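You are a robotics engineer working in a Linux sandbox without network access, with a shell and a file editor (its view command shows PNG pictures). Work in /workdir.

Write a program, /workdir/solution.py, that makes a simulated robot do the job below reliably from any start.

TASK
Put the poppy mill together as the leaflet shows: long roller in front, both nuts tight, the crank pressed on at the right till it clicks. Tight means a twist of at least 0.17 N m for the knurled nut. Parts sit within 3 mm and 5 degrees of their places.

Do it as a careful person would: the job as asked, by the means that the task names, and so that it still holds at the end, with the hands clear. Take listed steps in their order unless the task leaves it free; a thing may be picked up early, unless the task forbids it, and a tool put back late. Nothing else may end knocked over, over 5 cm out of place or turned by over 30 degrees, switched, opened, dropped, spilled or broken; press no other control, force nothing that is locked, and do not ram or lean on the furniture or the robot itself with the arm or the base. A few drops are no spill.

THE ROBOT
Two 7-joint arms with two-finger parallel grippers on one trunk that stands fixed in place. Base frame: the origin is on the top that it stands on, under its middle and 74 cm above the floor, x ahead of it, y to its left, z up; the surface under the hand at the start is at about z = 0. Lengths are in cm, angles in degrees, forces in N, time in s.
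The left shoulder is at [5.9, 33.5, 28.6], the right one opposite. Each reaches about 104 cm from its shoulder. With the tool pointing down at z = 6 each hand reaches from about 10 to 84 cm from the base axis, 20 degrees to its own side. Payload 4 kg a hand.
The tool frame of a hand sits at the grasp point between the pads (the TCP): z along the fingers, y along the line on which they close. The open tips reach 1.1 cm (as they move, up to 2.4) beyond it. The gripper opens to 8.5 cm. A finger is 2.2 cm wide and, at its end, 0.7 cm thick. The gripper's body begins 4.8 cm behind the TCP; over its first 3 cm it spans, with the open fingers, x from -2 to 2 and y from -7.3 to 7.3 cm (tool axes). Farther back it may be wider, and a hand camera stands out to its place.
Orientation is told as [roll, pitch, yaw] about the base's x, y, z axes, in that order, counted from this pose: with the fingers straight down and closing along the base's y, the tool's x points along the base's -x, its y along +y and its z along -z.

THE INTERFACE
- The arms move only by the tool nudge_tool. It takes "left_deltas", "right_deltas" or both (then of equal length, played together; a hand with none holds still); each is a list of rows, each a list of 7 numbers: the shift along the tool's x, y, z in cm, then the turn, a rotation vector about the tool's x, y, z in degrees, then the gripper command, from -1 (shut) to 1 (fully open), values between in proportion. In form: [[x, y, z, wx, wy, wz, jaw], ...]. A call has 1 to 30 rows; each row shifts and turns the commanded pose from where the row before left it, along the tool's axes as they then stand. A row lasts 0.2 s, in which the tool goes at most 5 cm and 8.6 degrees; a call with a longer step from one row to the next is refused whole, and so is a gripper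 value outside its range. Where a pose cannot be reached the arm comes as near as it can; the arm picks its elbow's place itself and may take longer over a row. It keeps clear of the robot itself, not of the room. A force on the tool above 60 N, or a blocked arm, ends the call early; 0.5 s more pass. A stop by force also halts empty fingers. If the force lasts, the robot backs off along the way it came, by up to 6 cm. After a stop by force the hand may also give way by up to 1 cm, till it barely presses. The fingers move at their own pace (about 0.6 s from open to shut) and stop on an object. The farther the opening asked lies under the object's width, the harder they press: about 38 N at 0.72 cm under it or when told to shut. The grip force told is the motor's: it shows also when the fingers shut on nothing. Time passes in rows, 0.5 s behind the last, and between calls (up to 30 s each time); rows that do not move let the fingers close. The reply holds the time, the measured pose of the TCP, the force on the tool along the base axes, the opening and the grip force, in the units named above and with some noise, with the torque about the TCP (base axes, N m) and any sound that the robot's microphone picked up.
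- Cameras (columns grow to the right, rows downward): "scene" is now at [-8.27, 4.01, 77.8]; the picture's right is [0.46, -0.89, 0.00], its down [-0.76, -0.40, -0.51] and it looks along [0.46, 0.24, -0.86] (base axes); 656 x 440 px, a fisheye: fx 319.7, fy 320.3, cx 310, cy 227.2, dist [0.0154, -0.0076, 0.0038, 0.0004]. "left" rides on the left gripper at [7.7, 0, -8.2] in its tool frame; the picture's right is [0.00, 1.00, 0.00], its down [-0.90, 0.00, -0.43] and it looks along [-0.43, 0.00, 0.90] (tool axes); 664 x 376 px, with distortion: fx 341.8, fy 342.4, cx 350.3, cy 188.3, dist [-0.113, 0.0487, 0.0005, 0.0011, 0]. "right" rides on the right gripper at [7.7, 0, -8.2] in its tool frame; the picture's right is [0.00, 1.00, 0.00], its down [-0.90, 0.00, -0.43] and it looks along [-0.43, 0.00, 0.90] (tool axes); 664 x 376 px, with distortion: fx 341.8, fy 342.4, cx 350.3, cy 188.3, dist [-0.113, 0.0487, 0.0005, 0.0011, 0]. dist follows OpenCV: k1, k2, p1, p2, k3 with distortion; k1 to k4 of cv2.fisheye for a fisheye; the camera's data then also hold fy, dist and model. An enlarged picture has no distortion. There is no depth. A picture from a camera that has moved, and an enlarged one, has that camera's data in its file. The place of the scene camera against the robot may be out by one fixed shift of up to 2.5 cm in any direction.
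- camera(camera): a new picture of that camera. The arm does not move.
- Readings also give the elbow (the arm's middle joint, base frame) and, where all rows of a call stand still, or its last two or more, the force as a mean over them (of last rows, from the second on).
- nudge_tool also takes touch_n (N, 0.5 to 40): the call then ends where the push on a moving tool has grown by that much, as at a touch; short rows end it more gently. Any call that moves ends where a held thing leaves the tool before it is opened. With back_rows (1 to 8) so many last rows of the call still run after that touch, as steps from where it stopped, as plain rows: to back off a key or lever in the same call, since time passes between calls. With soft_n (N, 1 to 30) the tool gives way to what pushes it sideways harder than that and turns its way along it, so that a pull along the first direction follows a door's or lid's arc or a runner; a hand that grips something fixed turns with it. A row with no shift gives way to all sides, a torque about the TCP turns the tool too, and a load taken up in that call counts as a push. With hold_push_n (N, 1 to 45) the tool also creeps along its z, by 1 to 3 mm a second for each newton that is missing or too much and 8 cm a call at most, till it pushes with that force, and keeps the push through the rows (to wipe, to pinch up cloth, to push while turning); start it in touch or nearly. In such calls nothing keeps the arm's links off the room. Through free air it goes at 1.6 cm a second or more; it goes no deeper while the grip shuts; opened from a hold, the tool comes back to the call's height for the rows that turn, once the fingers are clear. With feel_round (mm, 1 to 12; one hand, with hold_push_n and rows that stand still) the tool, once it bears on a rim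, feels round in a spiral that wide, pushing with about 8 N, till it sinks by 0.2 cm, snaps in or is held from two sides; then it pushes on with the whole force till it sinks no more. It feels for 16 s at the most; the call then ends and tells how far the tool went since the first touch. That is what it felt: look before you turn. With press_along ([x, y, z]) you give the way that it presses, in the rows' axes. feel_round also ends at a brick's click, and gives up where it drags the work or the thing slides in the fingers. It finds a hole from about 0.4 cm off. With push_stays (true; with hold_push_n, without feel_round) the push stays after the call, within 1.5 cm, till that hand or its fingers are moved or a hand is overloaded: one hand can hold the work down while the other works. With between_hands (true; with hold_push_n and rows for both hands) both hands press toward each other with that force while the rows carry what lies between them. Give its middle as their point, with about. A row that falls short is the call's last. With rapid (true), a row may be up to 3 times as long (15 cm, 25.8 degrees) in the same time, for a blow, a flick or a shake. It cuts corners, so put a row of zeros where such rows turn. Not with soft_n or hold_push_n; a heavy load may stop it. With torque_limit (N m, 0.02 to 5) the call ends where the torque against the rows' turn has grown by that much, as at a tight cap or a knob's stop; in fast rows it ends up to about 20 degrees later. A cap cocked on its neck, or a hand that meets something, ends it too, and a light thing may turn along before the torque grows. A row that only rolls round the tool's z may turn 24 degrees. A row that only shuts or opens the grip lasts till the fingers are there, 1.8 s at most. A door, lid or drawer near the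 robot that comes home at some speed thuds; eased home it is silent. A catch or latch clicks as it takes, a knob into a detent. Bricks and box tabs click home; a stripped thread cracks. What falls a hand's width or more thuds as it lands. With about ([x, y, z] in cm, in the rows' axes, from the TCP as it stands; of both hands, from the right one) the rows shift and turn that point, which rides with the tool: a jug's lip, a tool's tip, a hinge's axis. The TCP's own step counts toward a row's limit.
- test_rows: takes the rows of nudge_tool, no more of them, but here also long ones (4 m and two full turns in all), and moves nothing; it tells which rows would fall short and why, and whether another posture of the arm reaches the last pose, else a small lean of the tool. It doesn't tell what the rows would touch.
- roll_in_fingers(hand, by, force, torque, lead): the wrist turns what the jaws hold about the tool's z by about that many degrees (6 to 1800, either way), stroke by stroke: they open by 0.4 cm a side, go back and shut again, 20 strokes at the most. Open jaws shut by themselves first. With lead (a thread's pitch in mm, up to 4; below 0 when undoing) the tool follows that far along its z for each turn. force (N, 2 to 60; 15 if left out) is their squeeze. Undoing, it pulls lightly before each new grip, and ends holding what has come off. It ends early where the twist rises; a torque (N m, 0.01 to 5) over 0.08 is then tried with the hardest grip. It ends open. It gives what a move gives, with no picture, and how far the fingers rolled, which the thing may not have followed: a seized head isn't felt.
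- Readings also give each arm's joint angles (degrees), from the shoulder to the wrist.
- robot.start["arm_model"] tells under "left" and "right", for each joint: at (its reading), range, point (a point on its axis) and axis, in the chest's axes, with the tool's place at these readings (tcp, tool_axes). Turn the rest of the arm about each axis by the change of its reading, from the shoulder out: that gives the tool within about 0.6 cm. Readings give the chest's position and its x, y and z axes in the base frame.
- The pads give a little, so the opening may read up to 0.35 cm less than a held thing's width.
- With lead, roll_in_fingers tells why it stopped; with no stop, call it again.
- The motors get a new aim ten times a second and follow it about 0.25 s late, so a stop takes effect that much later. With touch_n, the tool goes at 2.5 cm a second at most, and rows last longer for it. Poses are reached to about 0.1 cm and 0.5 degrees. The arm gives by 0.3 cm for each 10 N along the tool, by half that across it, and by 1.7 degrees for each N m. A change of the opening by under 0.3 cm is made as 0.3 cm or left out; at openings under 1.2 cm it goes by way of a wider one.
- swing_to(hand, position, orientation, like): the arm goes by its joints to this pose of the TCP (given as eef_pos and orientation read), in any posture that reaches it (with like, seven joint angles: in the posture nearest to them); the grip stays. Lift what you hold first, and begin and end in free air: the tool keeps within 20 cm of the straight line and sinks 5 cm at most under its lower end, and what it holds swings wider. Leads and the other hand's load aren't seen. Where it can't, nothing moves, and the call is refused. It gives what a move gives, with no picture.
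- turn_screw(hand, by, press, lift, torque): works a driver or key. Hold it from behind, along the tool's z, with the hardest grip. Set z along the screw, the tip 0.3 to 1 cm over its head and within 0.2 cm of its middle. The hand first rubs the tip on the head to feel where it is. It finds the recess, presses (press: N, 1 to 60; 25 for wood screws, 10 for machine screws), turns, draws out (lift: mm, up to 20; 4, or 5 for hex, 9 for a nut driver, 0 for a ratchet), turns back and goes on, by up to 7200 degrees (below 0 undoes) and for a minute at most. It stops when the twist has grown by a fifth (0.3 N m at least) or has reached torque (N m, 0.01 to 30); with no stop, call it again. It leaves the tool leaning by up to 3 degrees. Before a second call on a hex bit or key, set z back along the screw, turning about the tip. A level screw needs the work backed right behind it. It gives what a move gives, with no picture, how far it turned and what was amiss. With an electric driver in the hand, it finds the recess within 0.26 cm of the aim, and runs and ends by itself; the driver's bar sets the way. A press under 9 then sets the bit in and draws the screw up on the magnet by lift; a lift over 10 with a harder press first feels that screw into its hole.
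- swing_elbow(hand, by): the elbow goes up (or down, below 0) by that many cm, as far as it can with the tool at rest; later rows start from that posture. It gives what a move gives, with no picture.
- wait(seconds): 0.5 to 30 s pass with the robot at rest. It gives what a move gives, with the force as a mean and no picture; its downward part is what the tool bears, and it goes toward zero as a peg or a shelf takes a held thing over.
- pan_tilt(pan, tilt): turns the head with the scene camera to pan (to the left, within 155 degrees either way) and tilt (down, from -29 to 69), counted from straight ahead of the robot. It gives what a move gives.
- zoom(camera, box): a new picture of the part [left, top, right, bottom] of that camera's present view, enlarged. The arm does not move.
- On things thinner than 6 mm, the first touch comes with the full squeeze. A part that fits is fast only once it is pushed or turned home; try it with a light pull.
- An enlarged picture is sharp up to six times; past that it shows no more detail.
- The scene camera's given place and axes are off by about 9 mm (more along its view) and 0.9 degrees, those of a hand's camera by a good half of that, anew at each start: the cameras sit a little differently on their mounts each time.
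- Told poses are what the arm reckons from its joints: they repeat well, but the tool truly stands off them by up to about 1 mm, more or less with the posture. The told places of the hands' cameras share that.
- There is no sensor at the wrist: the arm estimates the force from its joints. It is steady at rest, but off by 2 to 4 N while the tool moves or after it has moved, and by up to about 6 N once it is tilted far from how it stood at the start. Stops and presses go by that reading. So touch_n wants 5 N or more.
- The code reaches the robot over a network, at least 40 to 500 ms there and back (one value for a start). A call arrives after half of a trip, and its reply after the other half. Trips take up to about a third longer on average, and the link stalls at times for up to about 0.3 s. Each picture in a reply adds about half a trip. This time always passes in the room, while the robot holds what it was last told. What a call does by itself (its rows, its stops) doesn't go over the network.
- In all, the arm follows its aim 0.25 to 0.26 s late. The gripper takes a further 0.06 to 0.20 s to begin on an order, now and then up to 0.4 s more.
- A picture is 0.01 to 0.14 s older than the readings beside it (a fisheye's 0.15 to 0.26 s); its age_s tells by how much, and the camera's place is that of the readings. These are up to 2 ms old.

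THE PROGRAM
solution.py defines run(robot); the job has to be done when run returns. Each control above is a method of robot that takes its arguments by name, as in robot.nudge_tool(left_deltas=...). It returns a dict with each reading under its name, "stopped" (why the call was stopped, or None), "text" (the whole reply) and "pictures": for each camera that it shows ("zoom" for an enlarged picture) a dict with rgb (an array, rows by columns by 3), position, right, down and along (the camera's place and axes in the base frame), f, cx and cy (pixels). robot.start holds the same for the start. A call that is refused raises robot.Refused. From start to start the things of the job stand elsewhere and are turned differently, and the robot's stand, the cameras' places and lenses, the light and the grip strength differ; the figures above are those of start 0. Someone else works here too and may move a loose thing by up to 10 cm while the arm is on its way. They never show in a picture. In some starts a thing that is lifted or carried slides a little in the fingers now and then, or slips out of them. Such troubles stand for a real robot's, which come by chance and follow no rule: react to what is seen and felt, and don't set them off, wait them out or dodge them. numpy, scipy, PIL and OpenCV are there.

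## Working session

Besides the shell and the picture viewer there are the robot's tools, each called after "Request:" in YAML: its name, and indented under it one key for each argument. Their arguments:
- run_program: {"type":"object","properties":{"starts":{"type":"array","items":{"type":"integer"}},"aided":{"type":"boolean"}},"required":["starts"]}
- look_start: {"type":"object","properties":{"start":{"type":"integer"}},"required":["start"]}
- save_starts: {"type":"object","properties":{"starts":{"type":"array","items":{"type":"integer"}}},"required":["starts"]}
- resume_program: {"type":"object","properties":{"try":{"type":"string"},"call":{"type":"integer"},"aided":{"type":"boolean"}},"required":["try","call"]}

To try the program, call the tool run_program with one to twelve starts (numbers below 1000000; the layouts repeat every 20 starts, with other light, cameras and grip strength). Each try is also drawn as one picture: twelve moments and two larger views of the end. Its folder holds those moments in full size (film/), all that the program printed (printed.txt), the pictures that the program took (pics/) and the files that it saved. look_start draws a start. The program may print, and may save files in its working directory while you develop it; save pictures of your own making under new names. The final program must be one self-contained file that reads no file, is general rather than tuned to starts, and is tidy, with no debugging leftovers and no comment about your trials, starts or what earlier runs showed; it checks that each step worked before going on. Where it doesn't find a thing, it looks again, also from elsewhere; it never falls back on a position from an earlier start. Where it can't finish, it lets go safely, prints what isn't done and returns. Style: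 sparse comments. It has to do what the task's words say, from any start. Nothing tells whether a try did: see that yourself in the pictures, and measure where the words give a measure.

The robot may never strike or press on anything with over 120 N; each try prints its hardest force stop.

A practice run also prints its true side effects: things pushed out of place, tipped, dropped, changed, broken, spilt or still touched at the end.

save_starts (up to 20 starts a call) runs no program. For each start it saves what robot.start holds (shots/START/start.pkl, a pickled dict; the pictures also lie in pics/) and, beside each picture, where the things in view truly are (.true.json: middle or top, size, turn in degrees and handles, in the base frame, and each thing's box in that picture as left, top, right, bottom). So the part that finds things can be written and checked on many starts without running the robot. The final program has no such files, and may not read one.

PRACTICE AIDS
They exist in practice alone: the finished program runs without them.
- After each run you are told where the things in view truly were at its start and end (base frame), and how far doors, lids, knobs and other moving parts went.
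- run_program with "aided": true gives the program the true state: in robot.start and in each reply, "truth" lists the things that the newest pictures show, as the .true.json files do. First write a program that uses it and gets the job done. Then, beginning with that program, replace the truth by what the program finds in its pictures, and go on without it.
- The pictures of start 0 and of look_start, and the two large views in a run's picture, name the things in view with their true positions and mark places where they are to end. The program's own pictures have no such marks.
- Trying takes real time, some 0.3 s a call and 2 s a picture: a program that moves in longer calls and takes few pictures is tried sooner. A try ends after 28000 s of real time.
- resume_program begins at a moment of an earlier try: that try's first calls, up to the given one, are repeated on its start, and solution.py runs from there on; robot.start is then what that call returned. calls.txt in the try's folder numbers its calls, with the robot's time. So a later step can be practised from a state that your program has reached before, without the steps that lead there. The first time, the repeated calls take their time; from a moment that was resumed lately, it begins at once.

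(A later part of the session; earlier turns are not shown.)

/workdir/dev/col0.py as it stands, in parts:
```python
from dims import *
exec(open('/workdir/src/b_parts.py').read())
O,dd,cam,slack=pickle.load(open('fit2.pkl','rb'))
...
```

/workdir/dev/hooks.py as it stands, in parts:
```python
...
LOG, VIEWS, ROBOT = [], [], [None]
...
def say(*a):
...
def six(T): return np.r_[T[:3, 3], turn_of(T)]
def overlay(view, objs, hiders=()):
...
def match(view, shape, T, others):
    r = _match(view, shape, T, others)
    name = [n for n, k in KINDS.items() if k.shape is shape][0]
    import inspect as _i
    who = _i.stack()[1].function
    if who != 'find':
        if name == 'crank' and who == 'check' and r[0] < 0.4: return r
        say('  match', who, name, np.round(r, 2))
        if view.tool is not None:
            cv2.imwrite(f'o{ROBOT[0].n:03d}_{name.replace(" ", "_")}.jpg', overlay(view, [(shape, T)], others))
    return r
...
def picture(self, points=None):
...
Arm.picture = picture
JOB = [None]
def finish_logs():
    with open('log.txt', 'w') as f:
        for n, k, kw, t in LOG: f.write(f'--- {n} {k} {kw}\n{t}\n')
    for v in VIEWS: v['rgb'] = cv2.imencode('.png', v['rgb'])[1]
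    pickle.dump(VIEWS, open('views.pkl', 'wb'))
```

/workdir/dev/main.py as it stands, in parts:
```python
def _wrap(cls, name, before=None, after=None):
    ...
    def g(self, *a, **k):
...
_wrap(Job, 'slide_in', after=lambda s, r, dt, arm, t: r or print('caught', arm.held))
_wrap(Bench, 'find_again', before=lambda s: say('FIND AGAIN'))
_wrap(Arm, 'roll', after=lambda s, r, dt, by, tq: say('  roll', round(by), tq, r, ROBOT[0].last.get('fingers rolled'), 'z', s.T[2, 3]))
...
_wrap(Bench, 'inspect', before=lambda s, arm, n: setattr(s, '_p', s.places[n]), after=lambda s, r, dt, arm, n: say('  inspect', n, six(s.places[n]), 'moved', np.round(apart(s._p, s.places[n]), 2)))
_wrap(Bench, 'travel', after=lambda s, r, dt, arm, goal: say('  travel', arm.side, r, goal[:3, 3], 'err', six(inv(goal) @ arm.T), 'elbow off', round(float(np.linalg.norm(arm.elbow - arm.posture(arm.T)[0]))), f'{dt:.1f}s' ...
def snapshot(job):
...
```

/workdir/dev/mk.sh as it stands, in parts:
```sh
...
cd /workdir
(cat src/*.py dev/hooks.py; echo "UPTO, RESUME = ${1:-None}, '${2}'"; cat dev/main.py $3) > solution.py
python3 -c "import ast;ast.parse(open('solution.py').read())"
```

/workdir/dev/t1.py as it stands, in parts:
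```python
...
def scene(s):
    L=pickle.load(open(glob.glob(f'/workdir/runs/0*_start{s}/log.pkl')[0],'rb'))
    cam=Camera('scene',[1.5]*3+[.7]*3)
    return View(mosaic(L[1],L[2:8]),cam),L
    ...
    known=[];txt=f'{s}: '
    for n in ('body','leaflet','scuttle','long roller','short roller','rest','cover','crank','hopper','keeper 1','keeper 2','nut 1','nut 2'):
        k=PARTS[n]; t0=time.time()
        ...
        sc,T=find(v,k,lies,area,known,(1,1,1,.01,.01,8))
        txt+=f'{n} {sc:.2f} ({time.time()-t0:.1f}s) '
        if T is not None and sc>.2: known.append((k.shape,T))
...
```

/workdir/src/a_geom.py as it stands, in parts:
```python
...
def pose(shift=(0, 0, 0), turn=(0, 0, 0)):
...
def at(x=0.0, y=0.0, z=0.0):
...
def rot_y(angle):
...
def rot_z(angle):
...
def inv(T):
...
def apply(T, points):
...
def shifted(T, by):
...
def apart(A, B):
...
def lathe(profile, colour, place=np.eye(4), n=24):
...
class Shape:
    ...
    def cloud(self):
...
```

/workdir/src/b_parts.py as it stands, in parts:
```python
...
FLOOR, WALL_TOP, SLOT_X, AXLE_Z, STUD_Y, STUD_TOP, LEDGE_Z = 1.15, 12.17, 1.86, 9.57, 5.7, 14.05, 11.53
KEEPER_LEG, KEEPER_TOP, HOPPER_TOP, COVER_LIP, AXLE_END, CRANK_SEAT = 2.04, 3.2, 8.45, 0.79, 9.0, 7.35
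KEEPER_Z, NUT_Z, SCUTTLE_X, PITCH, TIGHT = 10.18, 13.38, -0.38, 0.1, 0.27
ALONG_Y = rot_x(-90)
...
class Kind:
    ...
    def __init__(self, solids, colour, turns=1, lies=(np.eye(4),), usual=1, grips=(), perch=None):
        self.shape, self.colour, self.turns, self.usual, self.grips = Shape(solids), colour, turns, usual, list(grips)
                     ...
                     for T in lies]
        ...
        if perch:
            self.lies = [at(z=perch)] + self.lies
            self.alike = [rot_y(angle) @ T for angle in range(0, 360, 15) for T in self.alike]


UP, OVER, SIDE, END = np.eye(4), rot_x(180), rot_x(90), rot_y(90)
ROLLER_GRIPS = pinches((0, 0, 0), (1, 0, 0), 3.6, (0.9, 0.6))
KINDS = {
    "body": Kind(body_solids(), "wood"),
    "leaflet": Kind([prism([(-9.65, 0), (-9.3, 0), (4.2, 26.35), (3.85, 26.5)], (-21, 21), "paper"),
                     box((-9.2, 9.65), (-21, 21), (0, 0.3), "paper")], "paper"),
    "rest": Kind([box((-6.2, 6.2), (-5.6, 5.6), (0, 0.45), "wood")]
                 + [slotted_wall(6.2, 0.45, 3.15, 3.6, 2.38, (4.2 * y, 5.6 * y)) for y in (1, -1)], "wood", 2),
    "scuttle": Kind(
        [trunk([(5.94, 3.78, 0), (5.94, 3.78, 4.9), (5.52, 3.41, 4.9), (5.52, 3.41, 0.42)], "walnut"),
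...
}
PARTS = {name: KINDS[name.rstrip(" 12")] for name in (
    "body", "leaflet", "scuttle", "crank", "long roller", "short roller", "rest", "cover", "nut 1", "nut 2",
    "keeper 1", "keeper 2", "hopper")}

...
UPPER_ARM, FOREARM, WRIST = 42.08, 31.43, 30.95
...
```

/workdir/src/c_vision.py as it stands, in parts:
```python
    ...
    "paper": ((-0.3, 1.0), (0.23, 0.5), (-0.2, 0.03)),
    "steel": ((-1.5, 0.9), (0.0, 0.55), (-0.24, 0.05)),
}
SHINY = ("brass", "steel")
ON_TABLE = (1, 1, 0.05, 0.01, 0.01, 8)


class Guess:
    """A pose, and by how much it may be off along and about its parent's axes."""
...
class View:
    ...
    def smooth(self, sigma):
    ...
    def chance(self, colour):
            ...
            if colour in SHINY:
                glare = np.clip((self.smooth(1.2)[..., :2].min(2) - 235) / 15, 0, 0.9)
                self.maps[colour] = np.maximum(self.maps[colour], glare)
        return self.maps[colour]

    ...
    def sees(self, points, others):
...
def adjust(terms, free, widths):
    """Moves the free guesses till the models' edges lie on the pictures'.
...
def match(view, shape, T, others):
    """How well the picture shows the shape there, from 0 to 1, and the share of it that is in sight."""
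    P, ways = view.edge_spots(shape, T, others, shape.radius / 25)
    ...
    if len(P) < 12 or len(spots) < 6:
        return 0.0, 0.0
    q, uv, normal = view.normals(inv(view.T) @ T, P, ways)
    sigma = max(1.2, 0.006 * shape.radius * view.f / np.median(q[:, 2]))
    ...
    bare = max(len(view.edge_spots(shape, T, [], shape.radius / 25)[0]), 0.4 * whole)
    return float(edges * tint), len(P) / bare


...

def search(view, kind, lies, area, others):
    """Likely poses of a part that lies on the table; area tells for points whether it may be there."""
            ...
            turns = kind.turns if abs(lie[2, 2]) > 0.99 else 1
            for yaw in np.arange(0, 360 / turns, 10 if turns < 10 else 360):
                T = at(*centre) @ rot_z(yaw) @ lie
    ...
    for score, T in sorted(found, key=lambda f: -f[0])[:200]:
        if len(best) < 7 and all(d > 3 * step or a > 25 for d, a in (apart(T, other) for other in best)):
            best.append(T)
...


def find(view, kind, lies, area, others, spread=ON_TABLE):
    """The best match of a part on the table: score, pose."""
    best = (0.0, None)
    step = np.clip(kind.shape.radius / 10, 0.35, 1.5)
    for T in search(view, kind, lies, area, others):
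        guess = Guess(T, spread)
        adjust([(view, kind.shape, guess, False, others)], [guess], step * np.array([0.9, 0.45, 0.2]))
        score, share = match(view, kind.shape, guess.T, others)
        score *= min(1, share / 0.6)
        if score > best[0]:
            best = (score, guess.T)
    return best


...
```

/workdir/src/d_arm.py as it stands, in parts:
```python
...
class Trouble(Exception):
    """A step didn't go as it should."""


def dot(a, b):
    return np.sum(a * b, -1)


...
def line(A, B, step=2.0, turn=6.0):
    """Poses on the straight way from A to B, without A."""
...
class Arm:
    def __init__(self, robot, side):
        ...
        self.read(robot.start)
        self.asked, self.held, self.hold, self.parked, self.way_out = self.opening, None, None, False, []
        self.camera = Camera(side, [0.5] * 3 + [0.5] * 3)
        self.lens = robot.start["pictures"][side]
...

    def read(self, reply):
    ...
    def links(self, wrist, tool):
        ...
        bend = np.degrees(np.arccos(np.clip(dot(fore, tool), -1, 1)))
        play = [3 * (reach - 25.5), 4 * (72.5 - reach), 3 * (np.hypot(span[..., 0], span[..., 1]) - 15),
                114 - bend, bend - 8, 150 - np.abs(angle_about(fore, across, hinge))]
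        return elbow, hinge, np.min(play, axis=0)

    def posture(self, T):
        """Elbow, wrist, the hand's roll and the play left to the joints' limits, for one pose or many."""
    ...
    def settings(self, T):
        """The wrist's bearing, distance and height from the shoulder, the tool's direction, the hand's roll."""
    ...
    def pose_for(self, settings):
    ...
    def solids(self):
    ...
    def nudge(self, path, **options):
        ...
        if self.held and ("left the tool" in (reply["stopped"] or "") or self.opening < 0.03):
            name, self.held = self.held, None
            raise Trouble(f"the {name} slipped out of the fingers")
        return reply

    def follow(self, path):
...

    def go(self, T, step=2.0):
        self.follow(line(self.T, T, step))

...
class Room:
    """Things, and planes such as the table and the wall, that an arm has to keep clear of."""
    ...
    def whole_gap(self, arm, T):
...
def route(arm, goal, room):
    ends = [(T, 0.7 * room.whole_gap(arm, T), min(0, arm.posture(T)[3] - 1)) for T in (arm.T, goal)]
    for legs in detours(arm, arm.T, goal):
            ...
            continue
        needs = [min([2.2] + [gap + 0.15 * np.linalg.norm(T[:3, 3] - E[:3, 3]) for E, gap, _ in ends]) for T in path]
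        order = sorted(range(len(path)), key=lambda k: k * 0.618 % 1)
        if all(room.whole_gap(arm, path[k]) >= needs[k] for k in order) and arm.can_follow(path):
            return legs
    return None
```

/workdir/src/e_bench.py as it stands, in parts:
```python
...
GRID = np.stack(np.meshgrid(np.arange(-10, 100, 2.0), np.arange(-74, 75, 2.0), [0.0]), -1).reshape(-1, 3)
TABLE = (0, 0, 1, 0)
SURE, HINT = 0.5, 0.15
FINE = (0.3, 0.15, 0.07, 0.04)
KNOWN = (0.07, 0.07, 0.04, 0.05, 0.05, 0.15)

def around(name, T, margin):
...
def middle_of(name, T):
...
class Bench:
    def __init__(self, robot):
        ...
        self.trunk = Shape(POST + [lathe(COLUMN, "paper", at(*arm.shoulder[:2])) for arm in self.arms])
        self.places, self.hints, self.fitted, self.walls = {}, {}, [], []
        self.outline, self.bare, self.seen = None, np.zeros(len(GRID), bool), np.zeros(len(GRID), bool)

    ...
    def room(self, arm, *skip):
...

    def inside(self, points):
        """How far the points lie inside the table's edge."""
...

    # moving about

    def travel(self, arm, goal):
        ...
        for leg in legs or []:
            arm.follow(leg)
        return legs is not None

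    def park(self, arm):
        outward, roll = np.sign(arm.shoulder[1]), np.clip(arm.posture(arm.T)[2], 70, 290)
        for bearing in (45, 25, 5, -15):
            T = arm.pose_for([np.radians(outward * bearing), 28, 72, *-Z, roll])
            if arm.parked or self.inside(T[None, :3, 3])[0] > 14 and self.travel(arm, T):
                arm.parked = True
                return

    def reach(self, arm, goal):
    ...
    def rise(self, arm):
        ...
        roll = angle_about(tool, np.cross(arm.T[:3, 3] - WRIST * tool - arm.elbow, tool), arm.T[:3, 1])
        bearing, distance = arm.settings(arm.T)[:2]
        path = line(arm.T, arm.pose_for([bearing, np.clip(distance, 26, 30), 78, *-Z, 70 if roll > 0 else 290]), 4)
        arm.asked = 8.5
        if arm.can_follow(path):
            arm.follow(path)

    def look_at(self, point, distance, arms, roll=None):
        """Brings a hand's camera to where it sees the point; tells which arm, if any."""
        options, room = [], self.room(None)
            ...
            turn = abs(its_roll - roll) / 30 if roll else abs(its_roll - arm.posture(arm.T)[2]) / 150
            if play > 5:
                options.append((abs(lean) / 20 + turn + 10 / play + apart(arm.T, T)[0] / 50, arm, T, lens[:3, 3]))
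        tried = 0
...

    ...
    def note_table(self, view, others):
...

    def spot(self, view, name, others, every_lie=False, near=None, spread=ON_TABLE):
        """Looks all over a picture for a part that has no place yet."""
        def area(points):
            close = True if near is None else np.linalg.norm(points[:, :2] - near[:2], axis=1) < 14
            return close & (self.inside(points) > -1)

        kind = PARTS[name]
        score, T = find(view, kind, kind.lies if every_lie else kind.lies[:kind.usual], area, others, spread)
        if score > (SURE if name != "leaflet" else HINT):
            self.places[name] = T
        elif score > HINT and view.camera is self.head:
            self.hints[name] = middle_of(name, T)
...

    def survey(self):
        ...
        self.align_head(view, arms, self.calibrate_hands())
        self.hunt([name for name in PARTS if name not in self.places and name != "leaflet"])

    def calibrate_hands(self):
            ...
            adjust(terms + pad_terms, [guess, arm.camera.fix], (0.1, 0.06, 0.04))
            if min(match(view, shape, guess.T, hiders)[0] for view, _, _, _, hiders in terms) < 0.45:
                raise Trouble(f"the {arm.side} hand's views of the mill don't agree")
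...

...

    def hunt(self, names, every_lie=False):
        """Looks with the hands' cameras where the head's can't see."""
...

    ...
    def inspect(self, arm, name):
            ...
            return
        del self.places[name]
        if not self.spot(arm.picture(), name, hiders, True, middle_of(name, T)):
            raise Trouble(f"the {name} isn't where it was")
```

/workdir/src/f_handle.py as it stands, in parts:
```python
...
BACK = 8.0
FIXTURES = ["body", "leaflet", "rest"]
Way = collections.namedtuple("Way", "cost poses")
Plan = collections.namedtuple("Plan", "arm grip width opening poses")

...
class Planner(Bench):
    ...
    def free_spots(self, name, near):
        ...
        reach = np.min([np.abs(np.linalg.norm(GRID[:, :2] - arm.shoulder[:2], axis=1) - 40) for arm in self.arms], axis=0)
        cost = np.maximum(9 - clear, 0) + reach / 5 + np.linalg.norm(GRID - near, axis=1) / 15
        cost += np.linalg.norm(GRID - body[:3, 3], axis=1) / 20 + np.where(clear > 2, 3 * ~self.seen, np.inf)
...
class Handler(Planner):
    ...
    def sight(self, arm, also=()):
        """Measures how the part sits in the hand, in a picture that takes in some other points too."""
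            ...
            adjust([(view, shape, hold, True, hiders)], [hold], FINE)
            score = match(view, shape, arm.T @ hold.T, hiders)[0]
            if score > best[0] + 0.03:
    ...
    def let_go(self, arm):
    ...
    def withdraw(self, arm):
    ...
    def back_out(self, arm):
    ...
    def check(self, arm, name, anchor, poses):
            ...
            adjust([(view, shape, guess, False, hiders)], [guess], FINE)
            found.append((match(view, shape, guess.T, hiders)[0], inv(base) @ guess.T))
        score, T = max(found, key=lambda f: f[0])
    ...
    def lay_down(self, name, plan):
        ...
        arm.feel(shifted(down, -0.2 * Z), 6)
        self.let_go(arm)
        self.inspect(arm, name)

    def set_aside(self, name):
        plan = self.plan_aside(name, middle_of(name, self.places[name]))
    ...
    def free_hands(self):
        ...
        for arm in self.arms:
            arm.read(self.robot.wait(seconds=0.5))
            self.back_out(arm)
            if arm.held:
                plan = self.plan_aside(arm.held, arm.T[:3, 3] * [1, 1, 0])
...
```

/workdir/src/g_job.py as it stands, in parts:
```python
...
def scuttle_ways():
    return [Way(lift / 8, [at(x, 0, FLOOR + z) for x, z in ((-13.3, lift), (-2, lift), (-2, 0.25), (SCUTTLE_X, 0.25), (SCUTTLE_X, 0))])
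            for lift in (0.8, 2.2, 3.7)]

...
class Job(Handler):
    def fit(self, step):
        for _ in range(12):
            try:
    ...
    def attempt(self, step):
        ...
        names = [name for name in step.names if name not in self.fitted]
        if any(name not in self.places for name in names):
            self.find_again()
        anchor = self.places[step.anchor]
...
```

```bash
cd /workdir; export OMP_NUM_THREADS=1 OPENBLAS_NUM_THREADS=1; python3 - <<'EOF'
def sub(p,pairs):
    s=open(p).read()
    for a,b in pairs:
        assert a in s,(p,a)
        s=s.replace(a,b)
    open(p,'w').write(s)
sub('src/c_vision.py',[
("""                glare = np.clip((self.smooth(1.2)[..., :2].min(2) - 235) / 15, 0, 0.9)
                self.maps[colour] = np.maximum(self.maps[colour], glare)
""","""                self.maps[colour] = np.maximum(self.maps[colour], 0.8 * self.chance("glare"))
"""),
("""    "steel": ((-1.5, 0.9), (0.0, 0.55), (-0.24, 0.05)),
""","""    "steel": ((-1.5, 0.9), (0.0, 0.55), (-0.24, 0.05)),
    "glare": ((0.55, 2.0), (0.15, 0.6), (-1.3, 0.03)),
"""),
("ON_TABLE = (1, 1, 0.05, 0.01, 0.01, 8)\n","ON_TABLE = (1, 1, 0.05, 0.01, 0.01, 8)\nMatch = collections.namedtuple(\"Match\", \"score share spots\")\n"),
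('''    """How well the picture shows the shape there, from 0 to 1, and the share of it that is in sight."""''',
 '''    """How well the picture shows the shape there, from 0 to 1, and how much of it is in sight."""'''),
("        return 0.0, 0.0\n","        return Match(0.0, 0.0, 0)\n"),
("    return float(edges * tint), len(P) / bare\n","    return Match(float(edges * tint), len(P) / bare, len(P))\n"),
("def search(view, kind, lies, area, others):","def search(view, kind, lies, area, others, most=7, turn=10):"),
("np.arange(0, 360 / turns, 10 if turns < 10 else 360)","np.arange(0, 360 / turns, turn if turns < 10 else 360)"),
("if len(best) < 7 and","if len(best) < most and"),
('''def find(view, kind, lies, area, others, spread=ON_TABLE):
    """The best match of a part on the table: score, pose."""
    best = (0.0, None)
    step = np.clip(kind.shape.radius / 10, 0.35, 1.5)
    for T in search(view, kind, lies, area, others):
        guess = Guess(T, spread)
        adjust([(view, kind.shape, guess, False, others)], [guess], step * np.array([0.9, 0.45, 0.2]))
        score, share = match(view, kind.shape, guess.T, others)
        score *= min(1, share / 0.6)
        if score > best[0]:
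            best = (score, guess.T)
    return best
''','''def settle(looks, shape, T, spread, wide=1.0):
    """Fits a shape to some views, each with what hides things in it: weight of evidence, score, share seen, pose."""
    guess = Guess(T, spread)
    widths = np.clip(shape.radius / 10, 0.35, 1.5) * np.array([0.9 * wide, 0.5 * wide, 0.3, 0.15])
    adjust([(view, shape, guess, False, others) for view, others in looks], [guess], widths)
    score, share, spots = np.array([match(view, shape, guess.T, others) for view, others in looks]).T
    return (score - 0.3) @ spots, score @ share / (share.sum() + 1e-9), share.mean(), guess.T


def find(view, kind, lies, area, others, spread=ON_TABLE):
    """The best match of a part on the table: score, pose."""
    fits = [settle([(view, others)], kind.shape, T, spread) for T in search(view, kind, lies, area, others)]
    return max([(score * min(1, share / 0.6), T) for _, score, share, T in fits], key=lambda f: f[0], default=(0.0, None))
'''),
])
sub('src/b_parts.py',[
('''            self.alike = [rot_y(angle) @ T for angle in range(0, 360, 15) for T in self.alike]
''','''            self.alike = [rot_y(angle) @ T for angle in range(0, 360, 15) for T in self.alike]

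    @functools.cached_property
    def slants(self):
        """Tilts about its middle, some 30 degrees apart, for a part that has fallen on something."""
        heights = np.linspace(1, -1, 150)
        turns, ups = 2.39996 * np.arange(150), []
        for up in np.c_[np.sqrt(1 - heights ** 2)[:, None] * np.c_[np.cos(turns), np.sin(turns)], heights]:
            if all(other @ S[:3, :3] @ up < 0.87 for other in ups for S in self.alike):
                ups.append(up)
        return [pose(turn=Rotation.align_vectors(Z, up)[0].as_rotvec(degrees=True)) @ at(*-self.shape.middle) for up in ups]
'''),
('''    "body", "leaflet", "scuttle", "crank", "long roller", "short roller", "rest", "cover", "nut 1", "nut 2",
    "keeper 1", "keeper 2", "hopper")}''','''    "body", "leaflet", "scuttle", "crank", "long roller", "short roller", "rest", "cover", "hopper", "nut 1", "nut 2",
    "keeper 1", "keeper 2")}'''),
])
sub('src/d_arm.py',[
("""        play = [3 * (reach - 25.5), 4 * (72.5 - reach), 3 * (np.hypot(span[..., 0], span[..., 1]) - 15),
                114 - bend""","""        lean = np.degrees(np.arcsin(np.clip(dot(elbow - self.shoulder, np.cross(across, Z)) / UPPER_ARM, -1, 1)))
        play = [3 * (reach - 25.5), 4 * (72.5 - reach), 3 * (lean - 5), 114 - bend"""),
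("self.parked, self.way_out = self.opening, None, None, False, []","self.parked, self.way_out = self.opening, None, None, False, []"),
("""            name, self.held = self.held, None
            raise Trouble(f"the {name} slipped out of the fingers")
""","""            raise Slipped(f"the {self.held} slipped out of the fingers")
"""),
('''    """A step didn't go as it should."""
''','''    """A step didn't go as it should."""


class Slipped(Trouble):
    """The held part has left the fingers."""
'''),
("""    def go(self, T, step=2.0):
""","""    def raise_elbow(self):
        top = self.posture(self.T)[0]
        if np.linalg.norm(top - self.elbow) > 7 and top[2] - self.elbow[2] > 0.5:
            self.read(self.robot.swing_elbow(hand=self.side, by=float(top[2] - self.elbow[2] + 0.5)))

    def go(self, T, step=2.0):
"""),
("""        needs = [min([2.2] + [gap + 0.15 * np.linalg.norm(T[:3, 3] - E[:3, 3]) for E, gap, _ in ends]) for T in path]
""","""        needs = [min([2.2] + [gap + 0.15 * np.linalg.norm(T[:2, 3] - E[:2, 3]) + 0.02 * abs(T[2, 3] - E[2, 3])
                              for E, gap, _ in ends]) for T in path]
"""),
("0.7 * room.whole_gap(arm, T)","0.6 * room.whole_gap(arm, T) - 0.05"),
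])
s=open('src/e_bench.py').read()
a=s.index("    def hunt(self")
s=s[:a]+'''    def tell_rollers_apart(self):
        """Finds which of the rollers' four ends has the long axle."""
        names = ["long roller", "short roller"]
        poses = [self.places[name] for name in names]
        looks = self.look_twice((poses[0] + poses[1])[:3, 3] / 2, *names)
        poses = [settle(looks, PARTS["short roller"].shape, T, ON_TABLE)[3] for T in poses]
        ends = [(k, T @ flip) for k, T in enumerate(poses) for flip in PARTS["short roller"].alike[:2]]
        barrels = [(PARTS["short roller"].shape, T) for T in poses]
        k, T = max(ends, key=lambda end: sum(match(view, AXLE_STUB, end[1], hiders + barrels).score for view, hiders in looks))
        self.places.update({"long roller": T, "short roller": poses[1 - k]})

    def unseen_views(self):
        """Takes the hands' cameras to where the head's can't see, the likeliest places first."""
        open_to_view = (~self.seen | ~self.bare) & (self.inside(GRID) > 2) & (GRID[:, 0] > 4)
        for shape, T in self.things():
            open_to_view &= cKDTree(apply(T, shape.cloud[shape.cloud[:, 2] < 27])[:, :2]).query(GRID[:, :2])[0] > 1.5
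        worth = open_to_view * np.exp(-np.linalg.norm(GRID - self.places["body"][:3, 3], axis=1) / 25)
        groups = cKDTree(GRID).query_ball_point(GRID, 7)
        for _ in range(16):
            if not worth.any():
                return
            best = np.argmax([worth[group].sum() * (worth[k] > 0) for k, group in enumerate(groups)])
            worth[np.linalg.norm(GRID - GRID[best], axis=1) < 3] = 0
            arm = self.look_at(GRID[best] + Z, 30, self.arms)
            if not arm:
                worth[groups[best]] *= 0.2
                continue
            view = arm.picture()
            worth[view.sees(GRID + Z, self.hiders(arm))] *= 0.05
            self.note_table(view, self.hiders(arm))
            yield arm, view

    def missing(self):
        return [name for name in PARTS if name not in self.places and name not in FIXTURES]

    def lose(self, name, *poses):
        """Forgets a part's place, and keeps the poses near which it may be."""
        known = [self.places.pop(name)] if name in self.places else []
        self.leads[name] = [*poses, *known]

    def lies_of(self, name):
        kind = PARTS[name]
        return kind.lies if name in self.handled or "roller" in name else kind.lies[:kind.usual]

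    def candidates(self, looks, name, point, fallen):
        """Poses in which the part may lie near the point, fitted to all the views."""
        kind, reach = PARTS[name], lambda p: np.linalg.norm(p[:, :2] - point[:2], axis=1) < 18
        if not fallen:
            starts = [T for (view, hiders), lie in itertools.product(looks, self.lies_of(name))
                      for T in search(view, kind, [lie], reach, hiders, 3)]
            return [settle(looks, kind.shape, T, ON_TABLE) for T in starts + self.leads.get(name, [])]
        things, starts = Room(self.things(), []).tree, list(self.leads.get(name, []))
        for (view, hiders), height in itertools.product(looks, (0.5 * kind.shape.radius, 5, 9.5, 14, 21)):
            def area(p):
                return reach(p) & (things.query(p + height * Z)[0] < kind.shape.radius + 2)

            found = search(view, kind, [shifted(T, height * Z) for T in kind.slants], area, hiders[-1:], 6, 20)
            starts += [settle([(view, hiders[-1:])], kind.shape, T, TUMBLED, 1.5)[3] for T in found]
        fits = sorted((settle(looks, kind.shape, T, TUMBLED, 2.5) for T in starts), key=lambda fit: -fit[0])
        return fits + [settle(looks, kind.shape, fit[3] @ S, TUMBLED) for fit in fits[:4] for S in (np.eye(4), rot_z(180))]

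    def seek(self, name, point, fallen=False):
        """Looks at a place from two sides for a part, and again if it turns up at the pictures' edge."""
        for _ in range(2):
            looks = self.look_twice(point)
            fits = self.candidates(looks, name, point, False) if looks else []
            if fallen and looks and not any(score > 0.68 and share > 0.5 for _, score, share, _ in fits):
                fits += self.candidates(looks, name, point, True)
            _, score, share, T = max(fits, key=lambda fit: fit[0], default=(0, 0, 0, None))
            if score < 0.4:
                return False
            before, point = point, middle_of(name, T)
            if np.linalg.norm(point - before) < 4 or share > 0.8 and score > 0.62:
                break
        if score > SURE and share > 0.25:
            self.places[name] = T
            self.trusted.add(name)
        return name in self.places

    def hunt(self):
        """Follows up the hints for the parts that have no place, then searches what is hidden from the head."""
        for name in self.missing():
            if name in self.hints:
                self.seek(name, self.hints.pop(name))
            if name not in self.places and self.leads.get(name):
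                point = middle_of(name, self.leads[name][0])
                below = Room(self.things(), []).points
                below = below[(np.linalg.norm(below[:, :2] - point[:2], axis=1) < 2) & (below[:, 2] < point[2]), 2]
                self.seek(name, np.r_[point[:2], np.max(below, initial=0) + 1], name in self.handled)
        views = self.unseen_views()
        while self.missing() and (look := next(views, None)):
            hiders = self.hiders(look[0])
            for name in self.missing():
                score, T = find(look[1], PARTS[name], self.lies_of(name), self.on_table, hiders)
                if score > 0.35:
                    self.seek(name, middle_of(name, T), name in self.handled)

    def find_again(self):
        for arm in self.arms:
            self.park(arm)
        view, arms = self.head_view(), [solid for arm in self.arms for solid in arm.solids()]
        for name, T in list(self.places.items()):
            score, share, _ = match(view, PARTS[name].shape, T, self.things(name) + arms)
            if name not in self.fitted + ["body", "leaflet"] and share > 0.6 and score < 0.3:
                self.lose(name)
        if "rest" not in self.places and not self.spot(view, "rest", self.things() + arms) and "rest" in self.leads:
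            self.places["rest"] = self.leads["rest"][0]
        for name in self.missing():
            score, T = find(view, PARTS[name], self.lies_of(name), self.on_table, self.things() + arms)
            if score > 0.35:
                self.hints[name] = middle_of(name, T)
        self.seen[:] = False
        self.note_table(view, self.things() + arms)
        self.hunt()

    def inspect(self, arm, name):
        """Makes sure of a part's place from close by."""
        T, shape, hiders = self.places[name], PARTS[name].shape, self.hiders(arm, name)
        view = arm.picture(around(name, T, 1.5))
        guess = Guess(T, (1, 1, 0.05, 0.3, 0.3, 8))
        adjust([(view, shape, guess, False, hiders)], [guess], (0.5,) + FINE)
        score, share, _ = match(view, shape, guess.T, hiders)
        as_known = name in self.trusted and apart(T, guess.T)[0] < 0.4
        if score < (0.4 if as_known else 0.6) or share < 0.2:
            self.lose(name)
            raise Trouble(f"the {name} isn't where it was")
        self.places[name] = guess.T
'''
open('src/e_bench.py','w').write(s)
sub('src/e_bench.py',[
("SURE, HINT = 0.5, 0.15\n",'FIXTURES = ["body", "leaflet", "rest"]\nSURE, HINT = 0.5, 0.2\n'),
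("KNOWN = (0.07, 0.07, 0.04, 0.05, 0.05, 0.15)","KNOWN, TUMBLED = (0.07, 0.07, 0.04, 0.05, 0.05, 0.15), (1.5, 1.5, 1.5, 15, 15, 15)"),
("""        self.places, self.hints, self.fitted, self.walls = {}, {}, [], []
""","""        self.places, self.hints, self.leads, self.fitted, self.walls = {}, {}, {}, [], []
        self.handled, self.trusted = set(), set()
"""),
("""    # moving about
""","""    def on_table(self, points):
        return self.inside(points) > -1

    # moving about
"""),
("""            arm.follow(leg)
        return legs is not None
""","""            arm.follow(leg)
        return legs is not None
"""),
("""        for bearing in (45, 25, 5, -15):
            T = arm.pose_for([np.radians(outward * bearing), 28, 72, *-Z, roll])
            if arm.parked or self.inside(T[None, :3, 3])[0] > 14 and self.travel(arm, T):
                arm.parked = True
                return
""","""        for bearing in (45, 32, 20, 5, -10):
            T = arm.pose_for([np.radians(outward * bearing), 38, 72, *-Z, roll])
            if not arm.parked and self.inside(T[None, :3, 3])[0] > 8 and self.travel(arm, T):
                arm.raise_elbow()
                arm.parked = True
"""),
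("""        bearing, distance = arm.settings(arm.T)[:2]
        path = line(arm.T, arm.pose_for([bearing, np.clip(distance, 26, 30), 78, *-Z, 70 if roll > 0 else 290]), 4)
""","""        path = line(arm.T, arm.pose_for([arm.settings(arm.T)[0], 39, 78, *-Z, 70 if roll > 0 else 290]), 4)
"""),
("""            arm.follow(path)

    def look_at(self, point, distance, arms, roll=None):""","""            arm.follow(path)
            arm.raise_elbow()

    def look_at(self, point, distance, arms, roll=None, unlike=None):"""),
("            if play > 5:\n","            if play > 5 and (unlike is None or lens[:3, 2] @ unlike < 0.8):\n"),
("""                    break
        return None
""","""                    break
        return None

    def look_twice(self, point, *skip):
        looks = []
        for _ in range(2):
            arm = self.look_at(point, 28, self.arms, unlike=looks[0][0].T[:3, 2] if looks else None)
            if arm:
                looks.append((arm.picture(), self.hiders(arm, *skip)))
        return looks
"""),
('''    def spot(self, view, name, others, every_lie=False, near=None, spread=ON_TABLE):
        """Looks all over a picture for a part that has no place yet."""
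        def area(points):
            close = True if near is None else np.linalg.norm(points[:, :2] - near[:2], axis=1) < 14
            return close & (self.inside(points) > -1)

        kind = PARTS[name]
        score, T = find(view, kind, kind.lies if every_lie else kind.lies[:kind.usual], area, others, spread)
''','''    def spot(self, view, name, others, spread=ON_TABLE):
        """Looks all over the head's picture for a thing that lies as it usually does."""
        kind = PARTS[name]
        score, T = find(view, kind, kind.lies[:kind.usual], self.on_table, others, spread)
'''),
("elif score > HINT and view.camera is self.head:","elif score > HINT:"),
("""        self.hunt([name for name in PARTS if name not in self.places and name != "leaflet"])
""","""        self.hunt()
        if "long roller" in self.places and "short roller" in self.places:
            self.tell_rollers_apart()
"""),
("if min(match(view, shape, guess.T, hiders)[0] for","if min(match(view, shape, guess.T, hiders).score for"),
])
sub('src/b_parts.py',[("PARTS = {name","AXLE_STUB = Shape([lathe([(0.3, -AXLE_END), (0.4, 0.1 - AXLE_END), (0.4, -6.6)], \"steel\", ALONG_Y, 12)])\nPARTS = {name")])
sub('src/f_handle.py',[
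('FIXTURES = ["body", "leaflet", "rest"]\n',''),
("cost = np.maximum(9 - clear, 0)","cost = np.maximum(7 - clear, 0)"),
("""        del self.places[name]
        arm.go(arm.way_out[0], 0.7)""","""        self.lose(name)
        self.handled.add(name)
        arm.go(arm.way_out[0], 0.7)"""),
("score = match(view, shape, arm.T @ hold.T, hiders)[0]","score = match(view, shape, arm.T @ hold.T, hiders).score"),
("found.append((match(view, shape, guess.T, hiders)[0], inv(base) @ guess.T))","found.append((match(view, shape, guess.T, hiders).score, inv(base) @ guess.T))"),
("""            del self.places[name]
            raise Trouble(f"the {name} isn't to be seen where it was put")""","""            self.lose(name, poses[len(poses) // 2])
            raise Trouble(f"the {name} isn't to be seen where it was put")"""),
("""        self.let_go(arm)
        self.inspect(arm, name)
""","""        self.let_go(arm)
        self.trusted.add(name)
        self.inspect(arm, name)
"""),
("""            arm.read(self.robot.wait(seconds=0.5))
            self.back_out(arm)
""","""            if arm.held and arm.opening < 0.03 or arm.slipped:
                self.lose(arm.held, arm.T @ arm.hold, *self.leads[arm.held])
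                arm.held, arm.slipped = None, False
                self.withdraw(arm)
            self.back_out(arm)
"""),
("if arm.held and arm.opening < 0.03 or arm.slipped:","if arm.slipped:"),
])
sub('src/d_arm.py',[
('''

class Slipped(Trouble):
    """The held part has left the fingers."""
''',''),
("""            raise Slipped(""","""            self.slipped = True
            raise Trouble("""),
("""        self.asked, self.held, self.hold, self.parked, self.way_out = self.opening, None, None, False, []
""","""        self.asked, self.held, self.hold, self.way_out = self.opening, None, None, []
        self.parked = self.slipped = False
"""),
])
sub('src/g_job.py',[
("""    return [Way(lift / 8, [at(x, 0, FLOOR + z) for x, z in ((-13.3, lift), (-2, lift), (-2, 0.25), (SCUTTLE_X, 0.25), (SCUTTLE_X, 0))])
            for lift in (0.8, 2.2, 3.7)]""","""    return [Way(lift / 8 + (15 - start) / 2, [at(x, 0, FLOOR + z) for x, z in (
        (-start, lift), (-2, lift), (-2, 0.25), (SCUTTLE_X, 0.25), (SCUTTLE_X, 0))])
        for lift in (0.8, 2.2, 3.7) for start in (15, 13.5)]"""),
("for _ in range(12):","for _ in range(15):"),
("""        if any(name not in self.places for name in names):
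""","""        if self.missing():
"""),
])
sub('dev/hooks.py',[
("    name = [n for n, k in KINDS.items() if k.shape is shape][0]\n","    name = ([n for n, k in KINDS.items() if k.shape is shape] + ['stub'])[0]\n"),
("    if who != 'find':\n","    if who not in ('find', 'settle', 'find_again'):\n"),
("np.round(r, 2))","np.round(r[:2], 2))"),
("JOB = [None]\n","""JOB = [None]
_head = Bench.head_view
def head_view(self):
    v = _head(self)
    VIEWS.append(dict(n=ROBOT[0].n, rgb=v.rgb, f=v.f, centre=v.centre, told=v.told, tool=None, fix=self.head.fix.T.copy(), side='scene', table=v.table, places=dict(self.places), arms=[(a.T, a.elbow, a.opening) for a in self.arms]))
    return v
Bench.head_view = head_view
_look_twice = Bench.look_twice
def look_twice(self, point, *skip):
    self._looks = _look_twice(self, point, *skip); say('  looks', len(self._looks), 'at', point)
    return self._looks
Bench.look_twice = look_twice
_cand = Bench.candidates
def candidates(self, looks, name, point, fallen):
    t0 = time.process_time(); r = _cand(self, looks, name, point, fallen); top = sorted(r, key=lambda f: -f[0])
    shown = []
    for f in top:
        if len(shown) < 3 and all(max(apart(f[3], g[3])) > 8 for g in shown): shown.append(f); say('  cand', name, fallen, np.round(f[:3], 2), six(f[3]), f'{time.process_time() - t0:.1f}s')
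    if top: cv2.imwrite(f'o{ROBOT[0].n:03d}_seek{int(fallen)}.jpg', np.hstack([overlay(v, [(PARTS[name].shape, top[0][3])], h) for v, h in looks]))
    return r
Bench.candidates = candidates
"""),
])
sub('dev/main.py',[("_wrap(Bench, 'find_again'","_wrap(Arm, 'raise_elbow', before=lambda s: setattr(s, '_e', s.elbow), after=lambda s, r, dt: s._e is s.elbow or say('  elbow', s.side, s._e, s.elbow, s.posture(s.T)[0]))\n_wrap(Bench, 'find_again'"),
("'elbow off', round(float(np.linalg.norm(arm.elbow - arm.posture(arm.T)[0])))","'elbow off', round(float(np.linalg.norm(arm.elbow - arm.posture(arm.T)[0]))), [round(v) for v in ROBOT[0].last.get(arm.side + '_joint angles', [])[:3]]")])
sub('dev/t1.py',[("glob.glob(f'/workdir/runs/0*_start{s}/log.pkl')[0]","(glob.glob(f'/workdir/runs/009_start{s}/log.pkl')+glob.glob(f'/workdir/runs/010_start{s}/log.pkl'))[0]"),
("for n in ('body','leaflet','scuttle','long roller','short roller','rest','cover','crank','hopper','keeper 1','keeper 2','nut 1','nut 2'):","for n in PARTS:"),
("txt+=f'{n} {sc:.2f} ({time.time()-t0:.1f}s) '","txt+=f'{n[:4]} {sc:.2f} '")])
EOF
(python3 dev/t1.py $(seq 100 109) > /tmp/t1a.txt 2>&1 &  python3 dev/t1.py $(seq 110 119) > /tmp/t1b.txt 2>&1; wait); cat /tmp/t1a.txt /tmp/t1b.txt
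```

```text
100: body 0.82 leaf 0.66 scut 0.85 cran 0.81 long 0.73 shor 0.74 rest 0.78 cove 0.84 hopp 0.83 nut  0.89 nut  0.88 keep 0.89 keep 0.86 
101: body 0.88 leaf 0.80 scut 0.85 cran 0.14 long 0.68 shor 0.71 rest 0.84 cove 0.83 hopp 0.78 nut  0.88 nut  0.80 keep 0.95 keep 0.79 
102: body 0.84 leaf 0.78 scut 0.84 cran 0.73 long 0.71 shor 0.67 rest 0.80 cove 0.82 hopp 0.81 nut  0.85 nut  0.82 keep 0.89 keep 0.88 
103: body 0.84 leaf 0.70 scut 0.83 cran 0.77 long 0.65 shor 0.67 rest 0.74 cove 0.79 hopp 0.84 nut  0.90 nut  0.86 keep 0.93 keep 0.81 
104: body 0.82 leaf 0.79 scut 0.84 cran 0.75 long 0.62 shor 0.66 rest 0.77 cove 0.88 hopp 0.73 nut  0.88 nut  0.85 keep 0.87 keep 0.84 
105: body 0.84 leaf 0.75 scut 0.86 cran 0.78 long 0.69 shor 0.65 rest 0.83 cove 0.82 hopp 0.76 nut  0.83 nut  0.80 keep 0.85 keep 0.74 
106: body 0.83 leaf 0.73 scut 0.87 cran 0.81 long 0.71 shor 0.78 rest 0.85 cove 0.91 hopp 0.87 nut  0.88 nut  0.87 keep 0.92 keep 0.60 
107: body 0.86 leaf 0.68 scut 0.88 cran 0.77 long 0.67 shor 0.64 rest 0.82 cove 0.90 hopp 0.86 nut  0.88 nut  0.74 keep 0.87 keep 0.86 
108: body 0.80 leaf 0.76 scut 0.85 cran 0.00 long 0.68 shor 0.76 rest 0.79 cove 0.81 hopp 0.83 nut  0.91 nut  0.85 keep 0.87 keep 0.87 
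109: body 0.86 leaf 0.77 scut 0.83 cran 0.79 long 0.68 shor 0.68 rest 0.82 cove 0.92 hopp 0.76 nut  0.87 nut  0.82 keep 0.85 keep 0.82 
110: body 0.82 leaf 0.63 scut 0.85 cran 0.80 long 0.65 shor 0.69 rest 0.83 cove 0.82 hopp 0.82 nut  0.86 nut  0.81 keep 0.86 keep 0.75 
111: body 0.83 leaf 0.53 scut 0.82 cran 0.69 long 0.78 shor 0.73 rest 0.73 cove 0.82 hopp 0.81 nut  0.80 nut  0.76 keep 0.90 keep 0.84 
112: body 0.74 leaf 0.74 scut 0.86 cran 0.70 long 0.69 shor 0.73 rest 0.77 cove 0.86 hopp 0.84 nut  0.87 nut  0.85 keep 0.91 keep 0.83 
113: body 0.88 leaf 0.77 scut 0.88 cran 0.84 long 0.73 shor 0.73 rest 0.83 cove 0.85 hopp 0.86 nut  0.87 nut  0.83 keep 0.92 keep 0.90 
114: body 0.84 leaf 0.79 scut 0.82 cran 0.80 long 0.71 shor 0.75 rest 0.80 cove 0.83 hopp 0.83 nut  0.89 nut  0.84 keep 0.96 keep 0.77 
115: body 0.89 leaf 0.79 scut 0.87 cran 0.54 long 0.75 shor 0.71 rest 0.82 cove 0.82 hopp 0.87 nut  0.85 nut  0.81 keep 0.90 keep 0.86 
116: body 0.87 leaf 0.81 scut 0.82 cran 0.82 long 0.72 shor 0.74 rest 0.82 cove 0.82 hopp 0.83 nut  0.88 nut  0.82 keep 0.89 keep 0.82 
117: body 0.82 leaf 0.80 scut 0.83 cran 0.80 long 0.68 shor 0.69 rest 0.72 cove 0.87 hopp 0.89 nut  0.86 nut  0.85 keep 0.88 keep 0.77 
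118: body 0.85 leaf 0.72 scut 0.84 cran 0.21 long 0.70 shor 0.75 rest 0.78 cove 0.91 hopp 0.84 nut  0.81 nut  0.80 keep 0.87 keep 0.80 
119: body 0.81 leaf 0.79 scut 0.82 cran 0.33 long 0.72 shor 0.75 rest 0.82 cove 0.84 hopp 0.77 nut  0.88 nut  0.83 keep 0.90 keep 0.88 
```

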